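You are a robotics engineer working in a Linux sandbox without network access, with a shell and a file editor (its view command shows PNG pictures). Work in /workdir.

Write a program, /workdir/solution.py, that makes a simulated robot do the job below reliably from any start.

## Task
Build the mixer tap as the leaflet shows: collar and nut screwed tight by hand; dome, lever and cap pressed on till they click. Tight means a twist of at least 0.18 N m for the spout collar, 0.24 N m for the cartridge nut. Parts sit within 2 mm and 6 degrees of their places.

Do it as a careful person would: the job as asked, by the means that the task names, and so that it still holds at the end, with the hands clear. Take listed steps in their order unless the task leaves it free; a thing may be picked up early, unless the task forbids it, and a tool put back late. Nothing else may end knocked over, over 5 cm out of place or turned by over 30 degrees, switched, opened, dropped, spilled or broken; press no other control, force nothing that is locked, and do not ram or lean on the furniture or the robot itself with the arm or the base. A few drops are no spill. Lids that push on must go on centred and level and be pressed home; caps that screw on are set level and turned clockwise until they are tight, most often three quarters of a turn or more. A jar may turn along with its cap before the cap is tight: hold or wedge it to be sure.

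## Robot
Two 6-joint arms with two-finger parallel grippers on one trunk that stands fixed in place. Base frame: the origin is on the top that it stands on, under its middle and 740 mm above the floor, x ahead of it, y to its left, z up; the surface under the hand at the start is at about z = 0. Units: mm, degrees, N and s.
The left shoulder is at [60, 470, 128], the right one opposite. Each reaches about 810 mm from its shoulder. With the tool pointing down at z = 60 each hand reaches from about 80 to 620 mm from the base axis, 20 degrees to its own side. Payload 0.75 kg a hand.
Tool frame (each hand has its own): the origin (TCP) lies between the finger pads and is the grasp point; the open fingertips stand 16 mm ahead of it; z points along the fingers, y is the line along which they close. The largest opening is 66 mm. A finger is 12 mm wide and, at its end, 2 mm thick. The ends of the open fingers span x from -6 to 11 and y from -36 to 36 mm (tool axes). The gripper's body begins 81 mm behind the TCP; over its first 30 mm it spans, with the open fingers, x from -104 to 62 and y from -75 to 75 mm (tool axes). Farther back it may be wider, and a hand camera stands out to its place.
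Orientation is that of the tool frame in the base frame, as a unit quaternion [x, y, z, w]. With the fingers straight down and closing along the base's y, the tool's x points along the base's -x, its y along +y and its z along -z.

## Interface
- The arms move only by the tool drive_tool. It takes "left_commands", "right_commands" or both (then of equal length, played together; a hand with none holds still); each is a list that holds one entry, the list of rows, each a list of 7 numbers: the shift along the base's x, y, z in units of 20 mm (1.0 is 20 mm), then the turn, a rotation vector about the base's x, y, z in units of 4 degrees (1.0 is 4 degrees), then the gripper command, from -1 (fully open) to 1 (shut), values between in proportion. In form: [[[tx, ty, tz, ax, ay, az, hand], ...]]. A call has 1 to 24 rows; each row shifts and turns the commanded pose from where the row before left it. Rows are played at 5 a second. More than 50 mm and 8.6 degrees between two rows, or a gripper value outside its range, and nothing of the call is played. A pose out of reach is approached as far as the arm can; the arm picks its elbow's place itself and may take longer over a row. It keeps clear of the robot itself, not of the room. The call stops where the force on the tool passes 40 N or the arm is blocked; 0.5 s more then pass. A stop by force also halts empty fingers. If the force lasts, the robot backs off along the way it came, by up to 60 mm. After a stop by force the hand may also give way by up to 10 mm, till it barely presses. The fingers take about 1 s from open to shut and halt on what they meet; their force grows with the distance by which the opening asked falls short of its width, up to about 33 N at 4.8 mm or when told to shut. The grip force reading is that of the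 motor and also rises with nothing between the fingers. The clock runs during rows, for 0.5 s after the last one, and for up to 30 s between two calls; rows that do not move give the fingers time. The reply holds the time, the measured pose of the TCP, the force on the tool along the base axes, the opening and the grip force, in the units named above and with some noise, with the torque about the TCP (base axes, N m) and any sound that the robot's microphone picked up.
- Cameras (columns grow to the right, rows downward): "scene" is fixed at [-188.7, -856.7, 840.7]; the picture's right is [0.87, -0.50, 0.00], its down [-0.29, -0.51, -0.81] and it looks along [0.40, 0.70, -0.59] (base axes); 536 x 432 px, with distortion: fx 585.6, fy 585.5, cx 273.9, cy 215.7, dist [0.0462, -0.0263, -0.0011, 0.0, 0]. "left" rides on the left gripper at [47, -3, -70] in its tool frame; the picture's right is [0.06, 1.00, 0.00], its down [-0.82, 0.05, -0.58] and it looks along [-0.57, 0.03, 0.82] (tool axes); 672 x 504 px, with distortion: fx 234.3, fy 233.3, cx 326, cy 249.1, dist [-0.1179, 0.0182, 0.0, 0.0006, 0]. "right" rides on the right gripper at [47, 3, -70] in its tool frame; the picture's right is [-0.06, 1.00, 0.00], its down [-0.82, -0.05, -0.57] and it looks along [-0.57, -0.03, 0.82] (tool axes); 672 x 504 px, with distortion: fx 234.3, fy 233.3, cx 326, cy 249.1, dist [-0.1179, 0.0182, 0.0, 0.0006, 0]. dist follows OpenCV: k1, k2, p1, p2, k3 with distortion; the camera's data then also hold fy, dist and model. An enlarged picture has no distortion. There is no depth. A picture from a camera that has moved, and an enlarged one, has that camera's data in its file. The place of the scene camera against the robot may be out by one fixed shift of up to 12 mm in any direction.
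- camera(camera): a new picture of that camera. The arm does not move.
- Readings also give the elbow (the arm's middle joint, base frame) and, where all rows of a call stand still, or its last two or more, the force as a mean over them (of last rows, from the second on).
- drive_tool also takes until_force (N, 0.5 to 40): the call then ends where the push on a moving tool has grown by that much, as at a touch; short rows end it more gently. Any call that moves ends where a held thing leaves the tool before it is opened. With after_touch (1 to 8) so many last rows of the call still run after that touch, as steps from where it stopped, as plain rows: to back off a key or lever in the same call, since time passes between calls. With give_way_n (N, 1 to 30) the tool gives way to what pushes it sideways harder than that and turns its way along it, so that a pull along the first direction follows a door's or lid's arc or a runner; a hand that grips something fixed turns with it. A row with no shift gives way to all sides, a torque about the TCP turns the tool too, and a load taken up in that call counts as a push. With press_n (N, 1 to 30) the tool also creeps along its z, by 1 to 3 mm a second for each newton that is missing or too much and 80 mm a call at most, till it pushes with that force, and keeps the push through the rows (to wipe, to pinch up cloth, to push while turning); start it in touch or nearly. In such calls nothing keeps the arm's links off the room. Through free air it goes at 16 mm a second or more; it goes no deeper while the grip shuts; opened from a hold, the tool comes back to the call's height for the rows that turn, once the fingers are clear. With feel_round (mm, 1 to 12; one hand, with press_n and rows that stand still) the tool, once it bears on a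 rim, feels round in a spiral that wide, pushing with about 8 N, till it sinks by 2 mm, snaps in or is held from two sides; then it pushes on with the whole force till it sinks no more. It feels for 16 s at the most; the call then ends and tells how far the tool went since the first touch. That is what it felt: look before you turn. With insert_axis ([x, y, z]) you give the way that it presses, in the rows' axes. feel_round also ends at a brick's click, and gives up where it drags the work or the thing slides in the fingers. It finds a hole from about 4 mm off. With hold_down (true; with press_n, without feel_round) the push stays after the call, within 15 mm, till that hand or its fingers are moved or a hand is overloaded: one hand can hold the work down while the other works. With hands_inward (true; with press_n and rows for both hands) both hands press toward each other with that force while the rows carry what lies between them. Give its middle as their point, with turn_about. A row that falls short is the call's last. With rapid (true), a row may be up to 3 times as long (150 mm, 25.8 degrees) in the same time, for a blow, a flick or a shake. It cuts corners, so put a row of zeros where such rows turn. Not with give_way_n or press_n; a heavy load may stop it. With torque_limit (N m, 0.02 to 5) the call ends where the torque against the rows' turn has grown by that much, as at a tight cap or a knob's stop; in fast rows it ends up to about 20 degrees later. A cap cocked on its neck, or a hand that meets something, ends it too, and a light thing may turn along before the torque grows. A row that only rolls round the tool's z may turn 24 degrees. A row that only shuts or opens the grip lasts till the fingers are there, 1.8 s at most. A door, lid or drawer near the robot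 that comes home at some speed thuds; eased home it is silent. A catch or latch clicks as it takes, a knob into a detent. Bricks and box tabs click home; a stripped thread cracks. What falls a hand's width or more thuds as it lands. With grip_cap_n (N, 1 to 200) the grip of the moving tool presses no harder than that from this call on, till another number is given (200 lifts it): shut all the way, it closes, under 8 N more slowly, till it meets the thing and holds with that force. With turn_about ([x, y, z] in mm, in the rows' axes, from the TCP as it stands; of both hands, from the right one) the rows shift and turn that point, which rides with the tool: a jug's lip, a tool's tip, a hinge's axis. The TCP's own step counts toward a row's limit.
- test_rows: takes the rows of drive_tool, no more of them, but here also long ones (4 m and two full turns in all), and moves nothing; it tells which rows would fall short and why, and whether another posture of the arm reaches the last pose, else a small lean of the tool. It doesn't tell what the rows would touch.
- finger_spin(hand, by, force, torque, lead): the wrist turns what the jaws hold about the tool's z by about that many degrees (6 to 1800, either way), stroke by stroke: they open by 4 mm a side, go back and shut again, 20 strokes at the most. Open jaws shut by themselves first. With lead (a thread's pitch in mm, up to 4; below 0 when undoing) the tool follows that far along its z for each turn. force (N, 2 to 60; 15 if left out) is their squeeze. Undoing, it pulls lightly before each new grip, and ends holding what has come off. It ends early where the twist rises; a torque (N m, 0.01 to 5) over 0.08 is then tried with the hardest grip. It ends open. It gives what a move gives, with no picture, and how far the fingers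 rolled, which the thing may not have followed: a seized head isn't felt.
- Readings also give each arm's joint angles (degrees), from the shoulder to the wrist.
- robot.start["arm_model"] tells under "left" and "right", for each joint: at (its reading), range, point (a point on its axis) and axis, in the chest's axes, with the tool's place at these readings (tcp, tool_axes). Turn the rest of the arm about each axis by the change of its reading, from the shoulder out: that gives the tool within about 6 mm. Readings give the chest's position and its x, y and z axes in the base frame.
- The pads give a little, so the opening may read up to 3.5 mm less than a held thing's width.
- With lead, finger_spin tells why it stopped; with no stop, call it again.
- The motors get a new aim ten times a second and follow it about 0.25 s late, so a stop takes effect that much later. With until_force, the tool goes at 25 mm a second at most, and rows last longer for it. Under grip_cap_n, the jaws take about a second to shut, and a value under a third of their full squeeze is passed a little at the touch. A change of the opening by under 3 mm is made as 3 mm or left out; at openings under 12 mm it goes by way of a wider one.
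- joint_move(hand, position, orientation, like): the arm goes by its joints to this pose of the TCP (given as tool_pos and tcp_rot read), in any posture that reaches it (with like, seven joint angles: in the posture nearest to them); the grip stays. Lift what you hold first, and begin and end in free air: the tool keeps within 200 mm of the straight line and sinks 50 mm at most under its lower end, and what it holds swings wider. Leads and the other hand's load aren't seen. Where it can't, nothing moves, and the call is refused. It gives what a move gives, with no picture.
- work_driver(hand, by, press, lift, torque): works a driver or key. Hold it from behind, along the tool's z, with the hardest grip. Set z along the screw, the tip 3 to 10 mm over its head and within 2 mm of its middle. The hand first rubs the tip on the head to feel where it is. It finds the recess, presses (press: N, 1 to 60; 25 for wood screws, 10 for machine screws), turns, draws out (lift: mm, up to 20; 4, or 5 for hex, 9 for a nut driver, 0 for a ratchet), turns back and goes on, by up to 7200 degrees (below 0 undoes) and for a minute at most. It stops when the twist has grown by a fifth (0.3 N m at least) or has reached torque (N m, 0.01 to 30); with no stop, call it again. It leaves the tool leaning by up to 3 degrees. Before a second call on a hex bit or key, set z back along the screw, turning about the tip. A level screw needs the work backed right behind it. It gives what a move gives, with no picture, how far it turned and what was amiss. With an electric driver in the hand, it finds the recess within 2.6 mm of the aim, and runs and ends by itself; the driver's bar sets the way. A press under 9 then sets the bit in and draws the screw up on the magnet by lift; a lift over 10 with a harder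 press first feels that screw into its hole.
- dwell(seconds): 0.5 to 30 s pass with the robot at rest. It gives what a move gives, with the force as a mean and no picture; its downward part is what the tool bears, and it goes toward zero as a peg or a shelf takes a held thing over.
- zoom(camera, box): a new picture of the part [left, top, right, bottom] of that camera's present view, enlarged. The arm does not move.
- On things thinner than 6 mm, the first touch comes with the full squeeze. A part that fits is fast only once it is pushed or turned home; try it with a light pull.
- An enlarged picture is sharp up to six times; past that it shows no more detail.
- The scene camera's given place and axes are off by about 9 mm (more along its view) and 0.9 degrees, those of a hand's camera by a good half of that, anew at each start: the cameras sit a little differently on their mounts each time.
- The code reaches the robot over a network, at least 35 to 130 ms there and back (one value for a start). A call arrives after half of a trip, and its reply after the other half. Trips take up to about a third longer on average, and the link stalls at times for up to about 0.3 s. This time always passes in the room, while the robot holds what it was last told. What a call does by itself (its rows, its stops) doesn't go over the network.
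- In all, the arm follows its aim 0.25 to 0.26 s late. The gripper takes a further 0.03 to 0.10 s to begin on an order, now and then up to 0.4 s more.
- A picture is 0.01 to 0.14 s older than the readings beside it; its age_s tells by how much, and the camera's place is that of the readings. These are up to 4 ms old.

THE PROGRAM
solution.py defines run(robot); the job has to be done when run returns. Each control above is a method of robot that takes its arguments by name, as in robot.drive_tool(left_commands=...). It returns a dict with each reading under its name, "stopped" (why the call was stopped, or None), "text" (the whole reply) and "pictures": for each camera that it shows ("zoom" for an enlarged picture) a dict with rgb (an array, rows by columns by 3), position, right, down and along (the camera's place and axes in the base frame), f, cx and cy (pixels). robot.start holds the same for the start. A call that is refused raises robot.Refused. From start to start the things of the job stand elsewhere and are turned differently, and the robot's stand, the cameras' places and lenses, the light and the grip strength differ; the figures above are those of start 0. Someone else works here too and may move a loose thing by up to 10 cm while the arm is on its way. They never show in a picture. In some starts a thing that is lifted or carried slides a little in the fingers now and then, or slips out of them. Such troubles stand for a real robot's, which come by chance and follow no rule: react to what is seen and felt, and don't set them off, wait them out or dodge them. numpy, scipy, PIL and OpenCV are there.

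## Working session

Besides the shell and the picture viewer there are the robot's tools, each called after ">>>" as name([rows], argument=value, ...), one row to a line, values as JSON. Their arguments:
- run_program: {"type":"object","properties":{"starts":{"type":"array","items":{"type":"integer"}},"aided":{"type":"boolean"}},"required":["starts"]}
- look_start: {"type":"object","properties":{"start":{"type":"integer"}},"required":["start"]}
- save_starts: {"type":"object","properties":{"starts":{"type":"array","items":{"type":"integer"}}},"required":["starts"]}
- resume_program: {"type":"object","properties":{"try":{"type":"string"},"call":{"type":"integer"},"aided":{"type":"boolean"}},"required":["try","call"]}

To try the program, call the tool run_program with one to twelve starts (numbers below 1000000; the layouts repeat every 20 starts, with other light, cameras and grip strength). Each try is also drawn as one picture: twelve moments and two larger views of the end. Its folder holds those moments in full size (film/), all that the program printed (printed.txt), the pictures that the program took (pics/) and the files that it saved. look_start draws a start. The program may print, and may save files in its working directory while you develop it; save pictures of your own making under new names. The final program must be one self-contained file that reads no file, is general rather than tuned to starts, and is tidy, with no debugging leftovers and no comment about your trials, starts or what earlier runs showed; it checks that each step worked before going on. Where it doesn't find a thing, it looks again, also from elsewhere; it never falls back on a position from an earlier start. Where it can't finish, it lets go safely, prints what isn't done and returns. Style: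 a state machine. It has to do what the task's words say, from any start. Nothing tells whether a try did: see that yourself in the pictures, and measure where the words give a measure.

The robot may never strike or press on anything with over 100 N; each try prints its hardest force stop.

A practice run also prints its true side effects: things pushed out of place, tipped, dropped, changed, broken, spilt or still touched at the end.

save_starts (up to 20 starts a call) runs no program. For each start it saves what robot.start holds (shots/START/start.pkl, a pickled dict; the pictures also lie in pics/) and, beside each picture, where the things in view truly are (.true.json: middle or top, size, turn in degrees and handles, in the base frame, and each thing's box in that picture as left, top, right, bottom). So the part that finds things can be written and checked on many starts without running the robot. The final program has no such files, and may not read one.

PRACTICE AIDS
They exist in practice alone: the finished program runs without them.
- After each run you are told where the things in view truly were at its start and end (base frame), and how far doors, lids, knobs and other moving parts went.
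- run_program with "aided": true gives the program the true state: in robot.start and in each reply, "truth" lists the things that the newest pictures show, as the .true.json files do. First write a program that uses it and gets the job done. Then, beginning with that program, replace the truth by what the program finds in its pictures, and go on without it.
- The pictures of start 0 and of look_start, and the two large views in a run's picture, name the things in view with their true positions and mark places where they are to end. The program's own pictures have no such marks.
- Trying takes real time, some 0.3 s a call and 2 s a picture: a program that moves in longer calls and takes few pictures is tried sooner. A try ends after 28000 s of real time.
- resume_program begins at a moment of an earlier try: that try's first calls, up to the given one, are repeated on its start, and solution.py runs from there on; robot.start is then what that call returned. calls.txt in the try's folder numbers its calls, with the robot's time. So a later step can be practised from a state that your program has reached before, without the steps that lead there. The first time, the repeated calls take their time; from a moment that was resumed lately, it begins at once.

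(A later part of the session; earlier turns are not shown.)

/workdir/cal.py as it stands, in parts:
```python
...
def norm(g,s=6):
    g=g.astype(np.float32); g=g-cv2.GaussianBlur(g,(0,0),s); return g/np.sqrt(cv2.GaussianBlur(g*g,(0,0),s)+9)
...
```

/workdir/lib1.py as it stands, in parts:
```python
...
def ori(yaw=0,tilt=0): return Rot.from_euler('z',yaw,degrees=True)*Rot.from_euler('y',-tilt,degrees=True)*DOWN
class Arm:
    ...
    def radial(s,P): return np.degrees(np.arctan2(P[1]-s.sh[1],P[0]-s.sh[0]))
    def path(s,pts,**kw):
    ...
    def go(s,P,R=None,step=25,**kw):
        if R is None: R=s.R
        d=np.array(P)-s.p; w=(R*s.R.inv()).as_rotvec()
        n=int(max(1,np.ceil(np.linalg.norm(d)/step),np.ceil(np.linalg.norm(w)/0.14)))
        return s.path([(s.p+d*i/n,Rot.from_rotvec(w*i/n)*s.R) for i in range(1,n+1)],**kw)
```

```bash
mkdir -p /workdir/src; cd /workdir/src; cat > a_base.py <<'EOF'
"""Builds the mixer tap with two soft arms, by sight.

All places are in the tap's frame: the origin is on the table under the column's axis, z is up,
the red and blue dots lie toward -x and the red one toward +y. Units are mm and degrees.
"""
import cv2
import numpy as np
from scipy.optimize import least_squares

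X, Y, Z = np.eye(3)


class Setback(Exception):
    """A step did not work out; the state machine decides how to go on."""


# ---------------------------------------------------------------- poses

def unit(v):
    v = np.asarray(v, float)
    return v / (np.linalg.norm(v, axis=-1, keepdims=True) + 1e-12)


def size(v):
    return float(np.linalg.norm(v))


def wrap(angle):
    return (angle + 180.0) % 360.0 - 180.0


def heading(v):
    return float(np.degrees(np.arctan2(v[1], v[0])))


def along(angle):
    return np.array([np.cos(np.radians(angle)), np.sin(np.radians(angle)), 0.0])


def between(a, b):
    return float(np.degrees(np.arccos(np.clip(unit(a) @ unit(b), -1, 1))))


def rot(vector):
    return cv2.Rodrigues(np.radians(np.asarray(vector, float)))[0]


def rotvec(R):
    skew = np.array([R[2, 1] - R[1, 2], R[0, 2] - R[2, 0], R[1, 0] - R[0, 1]]) / 2
    if np.trace(R) < -0.99:
        return np.degrees(cv2.Rodrigues(np.ascontiguousarray(R))[0].ravel())
    return unit(skew) * np.degrees(np.arctan2(size(skew), (np.trace(R) - 1) / 2))


def squared_up(M):
    u, _, vt = np.linalg.svd(M)
    return u @ vt


def quaternion_matrix(quaternion):
    v, w = np.array(quaternion[:3], float), quaternion[3]
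    return rot(unit(v) * 2 * np.degrees(np.arctan2(size(v), w)))


def pose(place=(0, 0, 0), R=np.eye(3)):
    T = np.eye(4)
    T[:3, :3], T[:3, 3] = R, place
    return T


def inverse(T):
    return pose(-T[:3, :3].T @ T[:3, 3], T[:3, :3].T)


def carry(T, points):
    return np.asarray(points, float) @ T[:3, :3].T + T[:3, 3]


def gap(goal, now):
    """The shift and the turn that take one pose to another."""
    return np.r_[goal[:3, 3] - now[:3, 3], rotvec(goal[:3, :3] @ now[:3, :3].T)]


def moved(T, step):
    return pose(T[:3, 3] + step[:3], rot(step[3:]) @ T[:3, :3])


def shifted(T, shift):
    return pose(T[:3, 3] + shift, T[:3, :3])


def raised(T, height):
    return shifted(T, height * Z)


def turned(T, vector, about):
    R = rot(vector)
    return pose(about + R @ (T[:3, 3] - about), R @ T[:3, :3])


def hand_axes(yaw, lean):
    """Tool axes with level jaws, the fingers leaning from straight down toward the heading yaw."""
    return rot(yaw * Z) @ rot(-lean * Y) @ np.diag([-1.0, 1.0, -1.0])


def solve(A, b, prior):
    """Least squares, with each unknown drawn toward zero by its prior weight."""
    return np.linalg.solve(A.T @ A + np.diag(np.square(prior) * np.ones(A.shape[1])), A.T @ b)


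# ---------------------------------------------------------------- pictures

class View:
    """One picture, with its camera's lens and best known pose."""

    def __init__(self, picture, T):
        self.rgb = np.ascontiguousarray(picture["rgb"])
        self.grey = cv2.cvtColor(self.rgb, cv2.COLOR_RGB2GRAY).astype(np.float32)
        self.f = np.array([picture["f"], picture.get("fy", picture["f"])])
        self.c = np.array([picture["cx"], picture["cy"]]) - 0.5
        self.dist = np.array(picture.get("dist", np.zeros(5)), float)
        self.T = T
        self.free = np.ones(self.grey.shape, np.uint8)
        self.located = False

    @property
    def eye(self):
        return self.T[:3, 3]

    def _bend(self, x, y):
        k1, k2, p1, p2, k3 = self.dist
        r2 = x * x + y * y
        return (1 + r2 * (k1 + r2 * (k2 + r2 * k3)),
                2 * p1 * x * y + p2 * (r2 + 2 * x * x), p1 * (r2 + 2 * y * y) + 2 * p2 * x * y)

    def pixels(self, points, T=None):
        T = self.T if T is None else T
        P = (np.asarray(points, float) - T[:3, 3]) @ T[:3, :3]
        depth = np.maximum(P[..., 2], 0.2 * np.hypot(P[..., 0], P[..., 1]) + 1e-6)
        x, y = P[..., 0] / depth, P[..., 1] / depth
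        gain, dx, dy = self._bend(x, y)
        return np.stack([x * gain + dx, y * gain + dy], -1) * self.f + self.c

    def rays(self, pixels):
        seen = (np.asarray(pixels, float) - self.c) / self.f
        x, y = seen[..., 0], seen[..., 1]
        for _ in range(25):
            gain, dx, dy = self._bend(x, y)
            x, y = (seen[..., 0] - dx) / gain, (seen[..., 1] - dy) / gain
        return unit(np.stack([x, y, np.ones_like(x)], -1) @ self.T[:3, :3].T)

    def on_level(self, pixels, height):
        rays = self.rays(pixels)
        return self.eye + rays * ((height - self.eye[2]) / rays[..., 2])[..., None]

    def read(self, image, pixels, how=cv2.INTER_LINEAR):
        uv = np.asarray(pixels, np.float32)
        grid = uv if uv.ndim == 3 else uv.reshape(1, -1, 2)
        out = cv2.remap(image, np.ascontiguousarray(grid), None, how)
        return out.reshape(uv.shape[:-1] + image.shape[2:])

    def shows(self, pixels):
        """Whether these pixels lie in the picture and clear of the fingers."""
        return self.read(self.free, pixels, cv2.INTER_NEAREST) > 0


def level_grid(x0, x1, y0, y1, height, step):
    x, y = np.meshgrid(np.arange(x0, x1 + 1e-6, step), np.arange(y0, y1 + 1e-6, step), indexing="ij")
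    return np.stack([x, y, np.full_like(x, height)], -1)


def blur(image, sigma):
    return cv2.GaussianBlur(np.asarray(image, np.float32), (0, 0), sigma)


def summit(score):
    """Where a score map peaks, to a fraction of a cell; None if that is on its border."""
    i, j = np.unravel_index(score.argmax(), score.shape)
    if not (0 < i < score.shape[0] - 1 and 0 < j < score.shape[1] - 1):
        return None
    row, column = score[i - 1:i + 2, j], score[i, j - 1:j + 2]
    return np.array([i, j]) + [(s[0] - s[2]) / (2 * (s[0] - 2 * s[1] + s[2]) - 1e-9) for s in (row, column)]
EOF
cat > b_slab.py <<'EOF'


# ---------------------------------------------------------------- the granite slab as a landmark

SLAB_TOP = 50.0
SLAB_HALF = np.array([75.0, 85.0])
DOTS = np.array([[-45.0, 50.0, SLAB_TOP], [-45.0, -50.0, SLAB_TOP]])
DOT_RADIUS = 8.0


def dot_colours(rgb):
    """How red and how blue each pixel is."""
    r, g, b = np.moveaxis(rgb.astype(np.float32), -1, 0)
    total = r + g + b + 30
    return (r - 2 * g + b) / total, (b - r) / total


def find_dots(view, around, reach):
    """The pixels of the red and the blue dot, searched for round a place; None if not both show."""
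    grid = level_grid(around[0] - reach, around[0] + reach, around[1] - reach, around[1] + reach, SLAB_TOP, 1.0)
    pixels = view.pixels(grid)
    colours = dot_colours(view.read(view.rgb, pixels))
    grey = view.read(view.grey, pixels)
    speckle = blur(np.abs(grey - blur(grey, 3)) / (blur(grey, 3) + 20), 10)
    found = []
    for colour in colours:
        score = blur(colour, 4) - blur(colour, 12)
        peaks = np.argwhere((score == cv2.dilate(score, np.ones((15, 15)))) & (score > 0.04))
        found.append([(score[tuple(p)], p) for p in peaks])
    pairs = [(min(a, b) * speckle[tuple((p + q) // 2)], p, q) for a, p in found[0] for b, q in found[1]
             if abs(size(p - q) - 100) < 16 and speckle[tuple((p + q) // 2)] > 0.04]
    if not pairs:
        return None
    middles = []
    for which, cell in enumerate(max(pairs, key=lambda pair: pair[0])[1:]):
        middle = grid[tuple(cell)]
        for _ in range(2):
            patch = middle + level_grid(-13, 13, -13, 13, 0, 0.25)
            pixels = view.pixels(patch)
            if not view.shows(pixels[20:-20, 20:-20]).all():
                return None
            r, g, b = np.moveaxis(view.read(view.rgb.astype(np.float32), pixels), -1, 0)
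            colour, radius = b - r if which else r - g, np.linalg.norm(patch - middle, axis=-1)
            inner, outer = np.median(colour[radius < 5]), np.median(colour[radius > 11])
            weight = np.clip(((colour - outer) / (inner - outer + 1e-6) - 0.3) / 0.4, 0, 1) * (radius < 12)
            if not 0.6 < weight.sum() / 16 / (np.pi * DOT_RADIUS ** 2) < 1.5:
                return None
            middle = (patch * weight[..., None]).sum((0, 1)) / weight.sum()
        middles.append(middle)
    return view.pixels(middles)


def fit_camera(view, points, pixels, prior):
    """Moves the view's camera till the points fall on their pixels; gives the misses in pixels."""
    scale = np.array([1, 1, 1, 0.3, 0.3, 0.3])
    start, x = view.T, np.zeros(6)
    for soft in (4.0, 2.0, 1.0, 0.5, 0.3, 0.3):
        now = view.pixels(points, moved(start, x * scale))
        slopes = np.stack([(view.pixels(points, moved(start, (x + 1e-3 * e) * scale)) - now).ravel() * 1e3
                           for e in np.eye(6)], 1)
        miss = np.linalg.norm(pixels - now, axis=1)
        weight = np.repeat(1 / np.sqrt(1 + (miss / soft) ** 2), 2)
        x = solve(slopes * weight[:, None], ((pixels - now).ravel() + slopes @ x) * weight, prior)
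    view.T = moved(start, x * scale)
    return np.linalg.norm(pixels - view.pixels(points), axis=1)


class Slab:
    """A map of the slab's speckles, learned at the start, that tells where a camera truly is."""

    CELL = 0.75

    def __init__(self):
        self.grid = level_grid(-SLAB_HALF[0], SLAB_HALF[0], -SLAB_HALF[1], SLAB_HALF[1], SLAB_TOP, self.CELL)
        self.image = self.known = None

    @staticmethod
    def _speckles(view, grid):
        grey = view.read(view.grey, view.pixels(grid), cv2.INTER_CUBIC)
        grey = grey - blur(grey, 6)
        return grey / np.sqrt(blur(grey * grey, 6) + 9)

    def _open_to(self, view):
        """The cells that neither the fingers nor the column hide."""
        seen = view.shows(view.pixels(self.grid))
        for height in np.arange(SLAB_TOP, min(166, view.eye[2]), 6):
            share = (height - SLAB_TOP) / (view.eye[2] - SLAB_TOP)
            crossing = self.grid + share * (view.eye - self.grid)
            seen &= np.hypot(crossing[..., 0], crossing[..., 1]) > 32 - 6 * (height > 95)
        return seen

    def draw(self, views):
        images = np.array([self._speckles(view, self.grid) for view in views])
        weights = np.array([self._open_to(view) * (view.eye[2] - SLAB_TOP) ** 2
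                            / np.linalg.norm(self.grid - view.eye, axis=-1) ** 4 for view in views])
        self.known = weights.sum(0) > 0
        self.image = ((images * weights).sum(0) / (weights.sum(0) + 1e-15)).astype(np.float32)

    def _match(self, view, reach, step, least):
        """Points of the map and the pixels where the view shows them."""
        half, margin = 12, (reach + 0.01) * self.CELL
        grid = level_grid(-SLAB_HALF[0] - margin, SLAB_HALF[0] + margin,
                          -SLAB_HALF[1] - margin, SLAB_HALF[1] + margin, SLAB_TOP, self.CELL)
        image = self._speckles(view, grid)
        points, seen = [], []
        for i in range(half + 3, self.image.shape[0] - half - 3, step):
            for j in range(half + 3, self.image.shape[1] - half - 3, step):
                rows, columns = slice(i - half, i + half + 1), slice(j - half, j + half + 1)
                if not self.known[rows, columns].all():
                    continue
                window = image[i - half:i + half + 1 + 2 * reach, j - half:j + half + 1 + 2 * reach]
                score = cv2.matchTemplate(window, self.image[rows, columns], cv2.TM_CCOEFF_NORMED)
                peak = summit(score) if score.max() > least else None
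                if peak is not None:
                    points.append(self.grid[i, j])
                    seen.append(grid[i, j] + np.r_[peak, 0] * self.CELL)
        return np.reshape(points, (-1, 3)), np.reshape(seen, (-1, 3))

    def locate(self, view, reach=12):
        """Corrects the view's pose; gives the matched points and pixels, or None if too few show."""
        guess = view.T
        points, seen = self._match(view, reach, 16, 0.55)
        if len(points) >= 8:
            _, agree = cv2.estimateAffine2D(points[:, :2].copy(), seen[:, :2].copy(), ransacReprojThreshold=2.0)
            agree = np.zeros(len(points), bool) if agree is None else agree.ravel() > 0
            points, seen = points[agree], seen[agree]
        for _ in range(2):
            if len(points) >= 8:
                fit_camera(view, points, view.pixels(seen), 0.02)
                points, seen = self._match(view, 3, 12, 0.65)
        if len(points) >= 25:
            pixels = view.pixels(seen)
            good = fit_camera(view, points, pixels, 0.005) < 0.5
            if good.sum() >= 25 and np.linalg.svd(points[good] - points[good].mean(0))[1][1] > 100:
                view.located = True
                return points[good], pixels[good]
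        view.T = guess
        return None

    def learn(self, views):
        """Makes the map from views whose poses are rough, and finds their true poses with it."""
        dots = [find_dots(view, DOTS.mean(0), 130) for view in views]
        views, dots = [v for v, d in zip(views, dots) if d is not None], [d for d in dots if d is not None]
        if len(views) < 4:
            raise Setback("the slab's dots show in too few pictures")
        for view, pixels in zip(views, dots):
            fit_camera(view, DOTS, pixels, [0.02, 0.02, 0.02, 0.05, 0.05, 0.05])
        first = max(range(len(views)), key=lambda k: self._open_to(views[k]).mean()
                    * unit(views[k].eye - SLAB_TOP * Z)[2] ** 2)
        for _ in range(2):
            self.draw([views[first]])
            matches = [self.locate(view, 24) for view in views]
            kept = [k for k, match in enumerate(matches) if match is not None]
            if len(kept) < 4 or first not in kept:
                raise Setback("the pictures of the slab do not agree")
            self._adjust(views, first, kept, matches, dots)
        self.draw([views[k] for k in kept])

    @staticmethod
    def _adjust(views, first, kept, matches, dots):
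        """Fits all cameras at once; the map's points stay on the rays of the first one."""
        starts = {k: views[k].T for k in kept}
        rays = {k: (matches[k][0] - views[first].eye) @ starts[first][:3, :3] for k in kept}

        def misses(x):
            T = {k: moved(starts[k], step) for k, step in zip(kept, x.reshape(-1, 6))}
            out = []
            for k in kept:
                ray, eye = rays[k] @ T[first][:3, :3].T, T[first][:3, 3]
                points = eye + ray * ((SLAB_TOP - eye[2]) / ray[:, 2:])
                out += [views[k].pixels(points, T[k]) - matches[k][1], views[k].pixels(DOTS, T[k]) - dots[k]]
            return np.concatenate(out).ravel()

        x = least_squares(misses, np.zeros(6 * len(kept)), x_scale="jac", max_nfev=12).x
        x = least_squares(misses, x, x_scale="jac", loss="soft_l1", f_scale=0.2, max_nfev=12).x
        for k, step in zip(kept, x.reshape(-1, 6)):
            views[k].T = moved(starts[k], step)
EOF
cd ..; cat lib1.py > solution.py; cat >> solution.py <<'EOF'
def main(robot):
    L,R=Arm(robot,'left'),Arm(robot,'right')
    by=[t for t in robot.start['truth'] if t['name']=='tap body'][0]['centre'][1]
    rng=np.random.default_rng(0)
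    for a,o,sg in ((R,L,-1),(L,R,1)):
        o.go([o.p[0]-50,o.p[1]-sg*100,240]); o.go([300,-sg*330,220],ori())
        a.go([300,by+sg*150,230],ori(-sg*50,30))
        for i in range(32):
            while True:
                P=np.array([rng.uniform(230,500),by+sg*rng.uniform(-10,250),rng.uniform(125,270)])
                aim=np.degrees(np.arctan2(by-P[1],370-P[0])) if np.hypot(by-P[1],370-P[0])>60 else a.radial(P)
                yaw=aim+rng.uniform(-50,50); tilt=rng.uniform(0,55) 
                Q=ori(yaw,tilt)*Rot.from_euler('x',rng.uniform(-12,12),degrees=True)
                w=P-200*Q.as_matrix()[:,2]
                if abs(yaw-a.radial(P))<70 and 300<np.linalg.norm(w-a.sh)<585 and (P[2]>205 or np.hypot(by-P[1],370-P[0])>120): break
            m=(P+a.p)/2
            if min(P[2],a.p[2])<205: m[2]=210; a.go(m,Rot.from_rotvec((Q*a.R.inv()).as_rotvec()/2)*a.R)
            a.go(P,Q); a.last=robot.dwell(seconds=1.5); robot.camera(camera=a.h)
        a.go([300,by+sg*200,230],ori(-sg*50,10)); a.go([270,by+sg*190,130],ori(-sg*20,0))
        for g in (-1,-0.3,0.4,-1):
            a.g=g; a.path([(a.p,a.R)]*8); robot.camera(camera=a.h)
        a.go([300,by+sg*200,230])
EOF
```

```text
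(no output)
```

>>> run_program(starts=[1,5], aided=true)

```text
start 1: the program ran to its end; ended at 326 s after 250 calls; force stops 0; side effects: none; picture: runs/008_start1/film.png
truly, at the start (base frame, mm): slide ring middle [470.0, 255.0, 27.0], turned 180.0 degrees; tap spout middle [416.0, 155.0, 52.0], turned -90.0 degrees; slide ring middle [380.0, 255.0, 27.0], turned 180.0 degrees; tap cartridge middle [495.0, -1.0, 54.0], turned -107.0 degrees; spout collar middle [275.0, 241.0, 19.0], turned 136.0 degrees; cartridge nut middle [513.0, -136.0, 23.0], turned -76.0 degrees; dome cover middle [520.0, -211.0, 22.0], turned 83.0 degrees; tap lever middle [447.0, -275.0, 32.0], turned -90.0 degrees; lever cap middle [330.0, -265.0, 26.0], turned -90.0 degrees; tap body middle [370.0, -15.0, 87.0], turned -90.0 degrees; tap parts board middle [370.0, -15.0, 31.0], turned -90.0 degrees; mixer tap leaflet middle [684.0, 42.0, 133.0], turned -86.0 degrees
truly, at the end (base frame, mm): slide ring middle [470.0, 255.0, 27.0], turned 180.0 degrees; tap spout middle [416.0, 155.0, 52.0], turned -90.0 degrees; slide ring middle [380.0, 255.0, 27.0], turned 180.0 degrees; tap cartridge middle [495.0, -1.0, 54.0], turned -107.0 degrees; spout collar middle [275.0, 241.0, 19.0], turned 136.0 degrees; cartridge nut middle [513.0, -136.0, 23.0], turned -76.0 degrees; dome cover middle [520.0, -211.0, 22.0], turned 83.0 degrees; tap lever middle [447.0, -275.0, 32.0], turned -90.0 degrees; lever cap middle [330.0, -265.0, 26.0], turned -90.0 degrees; tap body middle [370.0, -15.0, 87.0], turned -90.0 degrees; tap parts board middle [370.0, -15.0, 31.0], turned -90.0 degrees; mixer tap leaflet middle [684.0, 42.0, 133.0], turned -86.0 degrees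; orange t-shirt middle [672.0, -434.0, 44.0], its own corners (two of the hem, then the upper outer ends) [[680.0, -527.0, 3.0], [654.0, -423.0, 2.0], [801.0, -514.0, 12.0], [613.0, -502.0, 1.0]], the middle of its top edge [704.0, -323.0, 5.0], 12% lying open

start 5: the program ran to its end; ended at 343 s after 255 calls; force stops 0; side effects: none; picture: runs/008_start5/film.png
truly, at the start (base frame, mm): slide ring middle [470.0, 205.0, 27.0], turned 180.0 degrees; tap spout middle [416.0, 105.0, 52.0], turned -90.0 degrees; slide ring middle [380.0, 205.0, 27.0], turned 180.0 degrees; tap cartridge middle [596.0, -263.0, 17.0], turned 91.0 degrees; spout collar middle [170.0, 71.0, 7.0], turned -57.0 degrees; cartridge nut middle [510.0, -129.0, 23.0], turned -177.0 degrees; dome cover middle [399.0, -193.0, 22.0], turned -83.0 degrees; tap lever middle [447.0, -325.0, 32.0], turned -90.0 degrees; lever cap middle [330.0, -315.0, 26.0], turned -90.0 degrees; tap body middle [370.0, -65.0, 87.0], turned -90.0 degrees; tap parts board middle [370.0, -65.0, 31.0], turned -90.0 degrees; mixer tap leaflet middle [694.0, 30.0, 133.0], turned -96.0 degrees
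truly, at the end (base frame, mm): slide ring middle [470.0, 205.0, 27.0], turned 180.0 degrees; tap spout middle [416.0, 105.0, 52.0], turned -90.0 degrees; slide ring middle [380.0, 205.0, 27.0], turned 180.0 degrees; tap cartridge middle [596.0, -263.0, 17.0], turned 91.0 degrees; spout collar middle [170.0, 71.0, 7.0], turned -57.0 degrees; cartridge nut middle [510.0, -129.0, 23.0], turned -177.0 degrees; dome cover middle [399.0, -193.0, 22.0], turned -83.0 degrees; tap lever middle [447.0, -325.0, 32.0], turned -90.0 degrees; lever cap middle [330.0, -315.0, 26.0], turned -90.0 degrees; tap body middle [370.0, -65.0, 87.0], turned -90.0 degrees; tap parts board middle [370.0, -65.0, 31.0], turned -90.0 degrees; mixer tap leaflet middle [694.0, 30.0, 133.0], turned -96.0 degrees; orange t-shirt middle [672.0, -484.0, 44.0], its own corners (two of the hem, then the upper outer ends) [[680.0, -577.0, 3.0], [654.0, -473.0, 2.0], [801.0, -564.0, 12.0], [613.0, -552.0, 1.0]], the middle of its top edge [704.0, -373.0, 5.0], 12% lying open
```

```bash
cd /workdir && ls -la . src runs && cat src/a_base.py
```

```text
.:
total 4292
drwxr-xr-x  8 agent agent    4096 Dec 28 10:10 .
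drwxr-xr-x 22 root  root     4096 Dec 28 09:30 ..
-rw-r--r--  1 agent agent    3822 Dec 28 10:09 cal.py
-rw-r--r--  1 agent agent     673 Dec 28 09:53 cal2.py
-rw-r--r--  1 agent agent    1503 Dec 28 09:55 cal3.py
-rw-r--r--  1 agent agent  326108 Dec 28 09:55 cal_005_start1.pkl
-rw-r--r--  1 agent agent 1253947 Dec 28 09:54 cal_006_start0.pkl
-rw-r--r--  1 agent agent 1249924 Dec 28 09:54 cal_006_start3.pkl
-rw-r--r--  1 agent agent    1326 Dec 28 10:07 dyn.py
-rw-r--r--  1 agent agent     670 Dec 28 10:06 dyn2.py
-rw-r--r--  1 agent agent     839 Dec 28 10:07 dyn3.py
-rw-r--r--  1 agent agent    1257 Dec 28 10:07 dyn4.py
-rw-r--r--  1 agent agent    2236 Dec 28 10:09 geo.py
-rw-r--r--  1 agent agent    2149 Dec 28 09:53 kin.py
-rw-r--r--  1 agent agent    2069 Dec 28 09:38 lib0.py
-rw-r--r--  1 agent agent    2102 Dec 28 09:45 lib1.py
-rw-r--r--  1 agent agent 1460418 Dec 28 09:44 map0.pkl
-rw-r--r--  1 agent agent    1816 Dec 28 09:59 meas.py
-rw-r--r--  1 agent agent     566 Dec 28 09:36 mont.py
drwxr-xr-x  2 agent agent    4096 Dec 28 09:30 pics
drwxr-xr-x 13 agent agent    4096 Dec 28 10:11 runs
drwxr-xr-x 22 agent agent    4096 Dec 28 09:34 shots
-rw-r--r--  1 agent agent    3469 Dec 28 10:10 solution.py
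drwxr-xr-x  2 agent agent    4096 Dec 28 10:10 src
drwxr-xr-x  3 agent agent    4096 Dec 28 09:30 start0
drwxr-xr-x  2 agent agent    4096 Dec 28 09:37 v

runs:
total 52
drwxr-xr-x 13 agent agent 4096 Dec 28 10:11 .
drwxr-xr-x  8 agent agent 4096 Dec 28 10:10 ..
drwxr-xr-x  4 agent agent 4096 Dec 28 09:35 002_start0
drwxr-xr-x  4 agent agent 4096 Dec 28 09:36 003_start0
drwxr-xr-x  4 agent agent 4096 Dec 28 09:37 004_start0
drwxr-xr-x  4 agent agent 4096 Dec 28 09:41 005_start0
drwxr-xr-x  4 agent agent 4096 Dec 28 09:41 005_start1
drwxr-xr-x  4 agent agent 4096 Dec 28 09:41 005_start3
drwxr-xr-x  4 agent agent 4096 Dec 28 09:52 006_start0
drwxr-xr-x  4 agent agent 4096 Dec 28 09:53 006_start3
drwxr-xr-x  4 agent agent 4096 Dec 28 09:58 007_start0
drwxr-xr-x  4 agent agent 4096 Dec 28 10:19 008_start1
drwxr-xr-x  4 agent agent 4096 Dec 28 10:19 008_start5

src:
total 28
drwxr-xr-x 2 agent agent 4096 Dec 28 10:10 .
drwxr-xr-x 8 agent agent 4096 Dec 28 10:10 ..
-rw-r--r-- 1 agent agent 5841 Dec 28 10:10 a_base.py
-rw-r--r-- 1 agent agent 9029 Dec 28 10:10 b_slab.py
"""Builds the mixer tap with two soft arms, by sight.

All places are in the tap's frame: the origin is on the table under the column's axis, z is up,
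the red and blue dots lie toward -x and the red one toward +y. Units are mm and degrees.
"""
import cv2
import numpy as np
from scipy.optimize import least_squares

X, Y, Z = np.eye(3)


class Setback(Exception):
    """A step did not work out; the state machine decides how to go on."""


# ---------------------------------------------------------------- poses

def unit(v):
    v = np.asarray(v, float)
    return v / (np.linalg.norm(v, axis=-1, keepdims=True) + 1e-12)


def size(v):
    return float(np.linalg.norm(v))


def wrap(angle):
    return (angle + 180.0) % 360.0 - 180.0


def heading(v):
    return float(np.degrees(np.arctan2(v[1], v[0])))


def along(angle):
    return np.array([np.cos(np.radians(angle)), np.sin(np.radians(angle)), 0.0])


def between(a, b):
    return float(np.degrees(np.arccos(np.clip(unit(a) @ unit(b), -1, 1))))


def rot(vector):
    return cv2.Rodrigues(np.radians(np.asarray(vector, float)))[0]


def rotvec(R):
    skew = np.array([R[2, 1] - R[1, 2], R[0, 2] - R[2, 0], R[1, 0] - R[0, 1]]) / 2
    if np.trace(R) < -0.99:
        return np.degrees(cv2.Rodrigues(np.ascontiguousarray(R))[0].ravel())
    return unit(skew) * np.degrees(np.arctan2(size(skew), (np.trace(R) - 1) / 2))


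def squared_up(M):
    u, _, vt = np.linalg.svd(M)
    return u @ vt


def quaternion_matrix(quaternion):
    v, w = np.array(quaternion[:3], float), quaternion[3]
    return rot(unit(v) * 2 * np.degrees(np.arctan2(size(v), w)))


def pose(place=(0, 0, 0), R=np.eye(3)):
    T = np.eye(4)
    T[:3, :3], T[:3, 3] = R, place
    return T


def inverse(T):
    return pose(-T[:3, :3].T @ T[:3, 3], T[:3, :3].T)


def carry(T, points):
    return np.asarray(points, float) @ T[:3, :3].T + T[:3, 3]


def gap(goal, now):
    """The shift and the turn that take one pose to another."""
    return np.r_[goal[:3, 3] - now[:3, 3], rotvec(goal[:3, :3] @ now[:3, :3].T)]


def moved(T, step):
    return pose(T[:3, 3] + step[:3], rot(step[3:]) @ T[:3, :3])


def shifted(T, shift):
    return pose(T[:3, 3] + shift, T[:3, :3])


def raised(T, height):
    return shifted(T, height * Z)


def turned(T, vector, about):
    R = rot(vector)
    return pose(about + R @ (T[:3, 3] - about), R @ T[:3, :3])


def hand_axes(yaw, lean):
    """Tool axes with level jaws, the fingers leaning from straight down toward the heading yaw."""
    return rot(yaw * Z) @ rot(-lean * Y) @ np.diag([-1.0, 1.0, -1.0])


def solve(A, b, prior):
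    """Least squares, with each unknown drawn toward zero by its prior weight."""
    return np.linalg.solve(A.T @ A + np.diag(np.square(prior) * np.ones(A.shape[1])), A.T @ b)


# ---------------------------------------------------------------- pictures

class View:
    """One picture, with its camera's lens and best known pose."""

    def __init__(self, picture, T):
        self.rgb = np.ascontiguousarray(picture["rgb"])
        self.grey = cv2.cvtColor(self.rgb, cv2.COLOR_RGB2GRAY).astype(np.float32)
        self.f = np.array([picture["f"], picture.get("fy", picture["f"])])
        self.c = np.array([picture["cx"], picture["cy"]]) - 0.5
        self.dist = np.array(picture.get("dist", np.zeros(5)), float)
        self.T = T
        self.free = np.ones(self.grey.shape, np.uint8)
        self.located = False

    @property
    def eye(self):
        return self.T[:3, 3]

    def _bend(self, x, y):
        k1, k2, p1, p2, k3 = self.dist
        r2 = x * x + y * y
        return (1 + r2 * (k1 + r2 * (k2 + r2 * k3)),
                2 * p1 * x * y + p2 * (r2 + 2 * x * x), p1 * (r2 + 2 * y * y) + 2 * p2 * x * y)

    def pixels(self, points, T=None):
        T = self.T if T is None else T
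        P = (np.asarray(points, float) - T[:3, 3]) @ T[:3, :3]
        depth = np.maximum(P[..., 2], 0.2 * np.hypot(P[..., 0], P[..., 1]) + 1e-6)
        x, y = P[..., 0] / depth, P[..., 1] / depth
        gain, dx, dy = self._bend(x, y)
        return np.stack([x * gain + dx, y * gain + dy], -1) * self.f + self.c

    def rays(self, pixels):
        seen = (np.asarray(pixels, float) - self.c) / self.f
        x, y = seen[..., 0], seen[..., 1]
        for _ in range(25):
            gain, dx, dy = self._bend(x, y)
            x, y = (seen[..., 0] - dx) / gain, (seen[..., 1] - dy) / gain
        return unit(np.stack([x, y, np.ones_like(x)], -1) @ self.T[:3, :3].T)

    def on_level(self, pixels, height):
        rays = self.rays(pixels)
        return self.eye + rays * ((height - self.eye[2]) / rays[..., 2])[..., None]

    def read(self, image, pixels, how=cv2.INTER_LINEAR):
        uv = np.asarray(pixels, np.float32)
        grid = uv if uv.ndim == 3 else uv.reshape(1, -1, 2)
        out = cv2.remap(image, np.ascontiguousarray(grid), None, how)
        return out.reshape(uv.shape[:-1] + image.shape[2:])

    def shows(self, pixels):
        """Whether these pixels lie in the picture and clear of the fingers."""
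        return self.read(self.free, pixels, cv2.INTER_NEAREST) > 0


def level_grid(x0, x1, y0, y1, height, step):
    x, y = np.meshgrid(np.arange(x0, x1 + 1e-6, step), np.arange(y0, y1 + 1e-6, step), indexing="ij")
    return np.stack([x, y, np.full_like(x, height)], -1)


def blur(image, sigma):
    return cv2.GaussianBlur(np.asarray(image, np.float32), (0, 0), sigma)


def summit(score):
    """Where a score map peaks, to a fraction of a cell; None if that is on its border."""
    i, j = np.unravel_index(score.argmax(), score.shape)
    if not (0 < i < score.shape[0] - 1 and 0 < j < score.shape[1] - 1):
        return None
    row, column = score[i - 1:i + 2, j], score[i, j - 1:j + 2]
    return np.array([i, j]) + [(s[0] - s[2]) / (2 * (s[0] - 2 * s[1] + s[2]) - 1e-9) for s in (row, column)]
```

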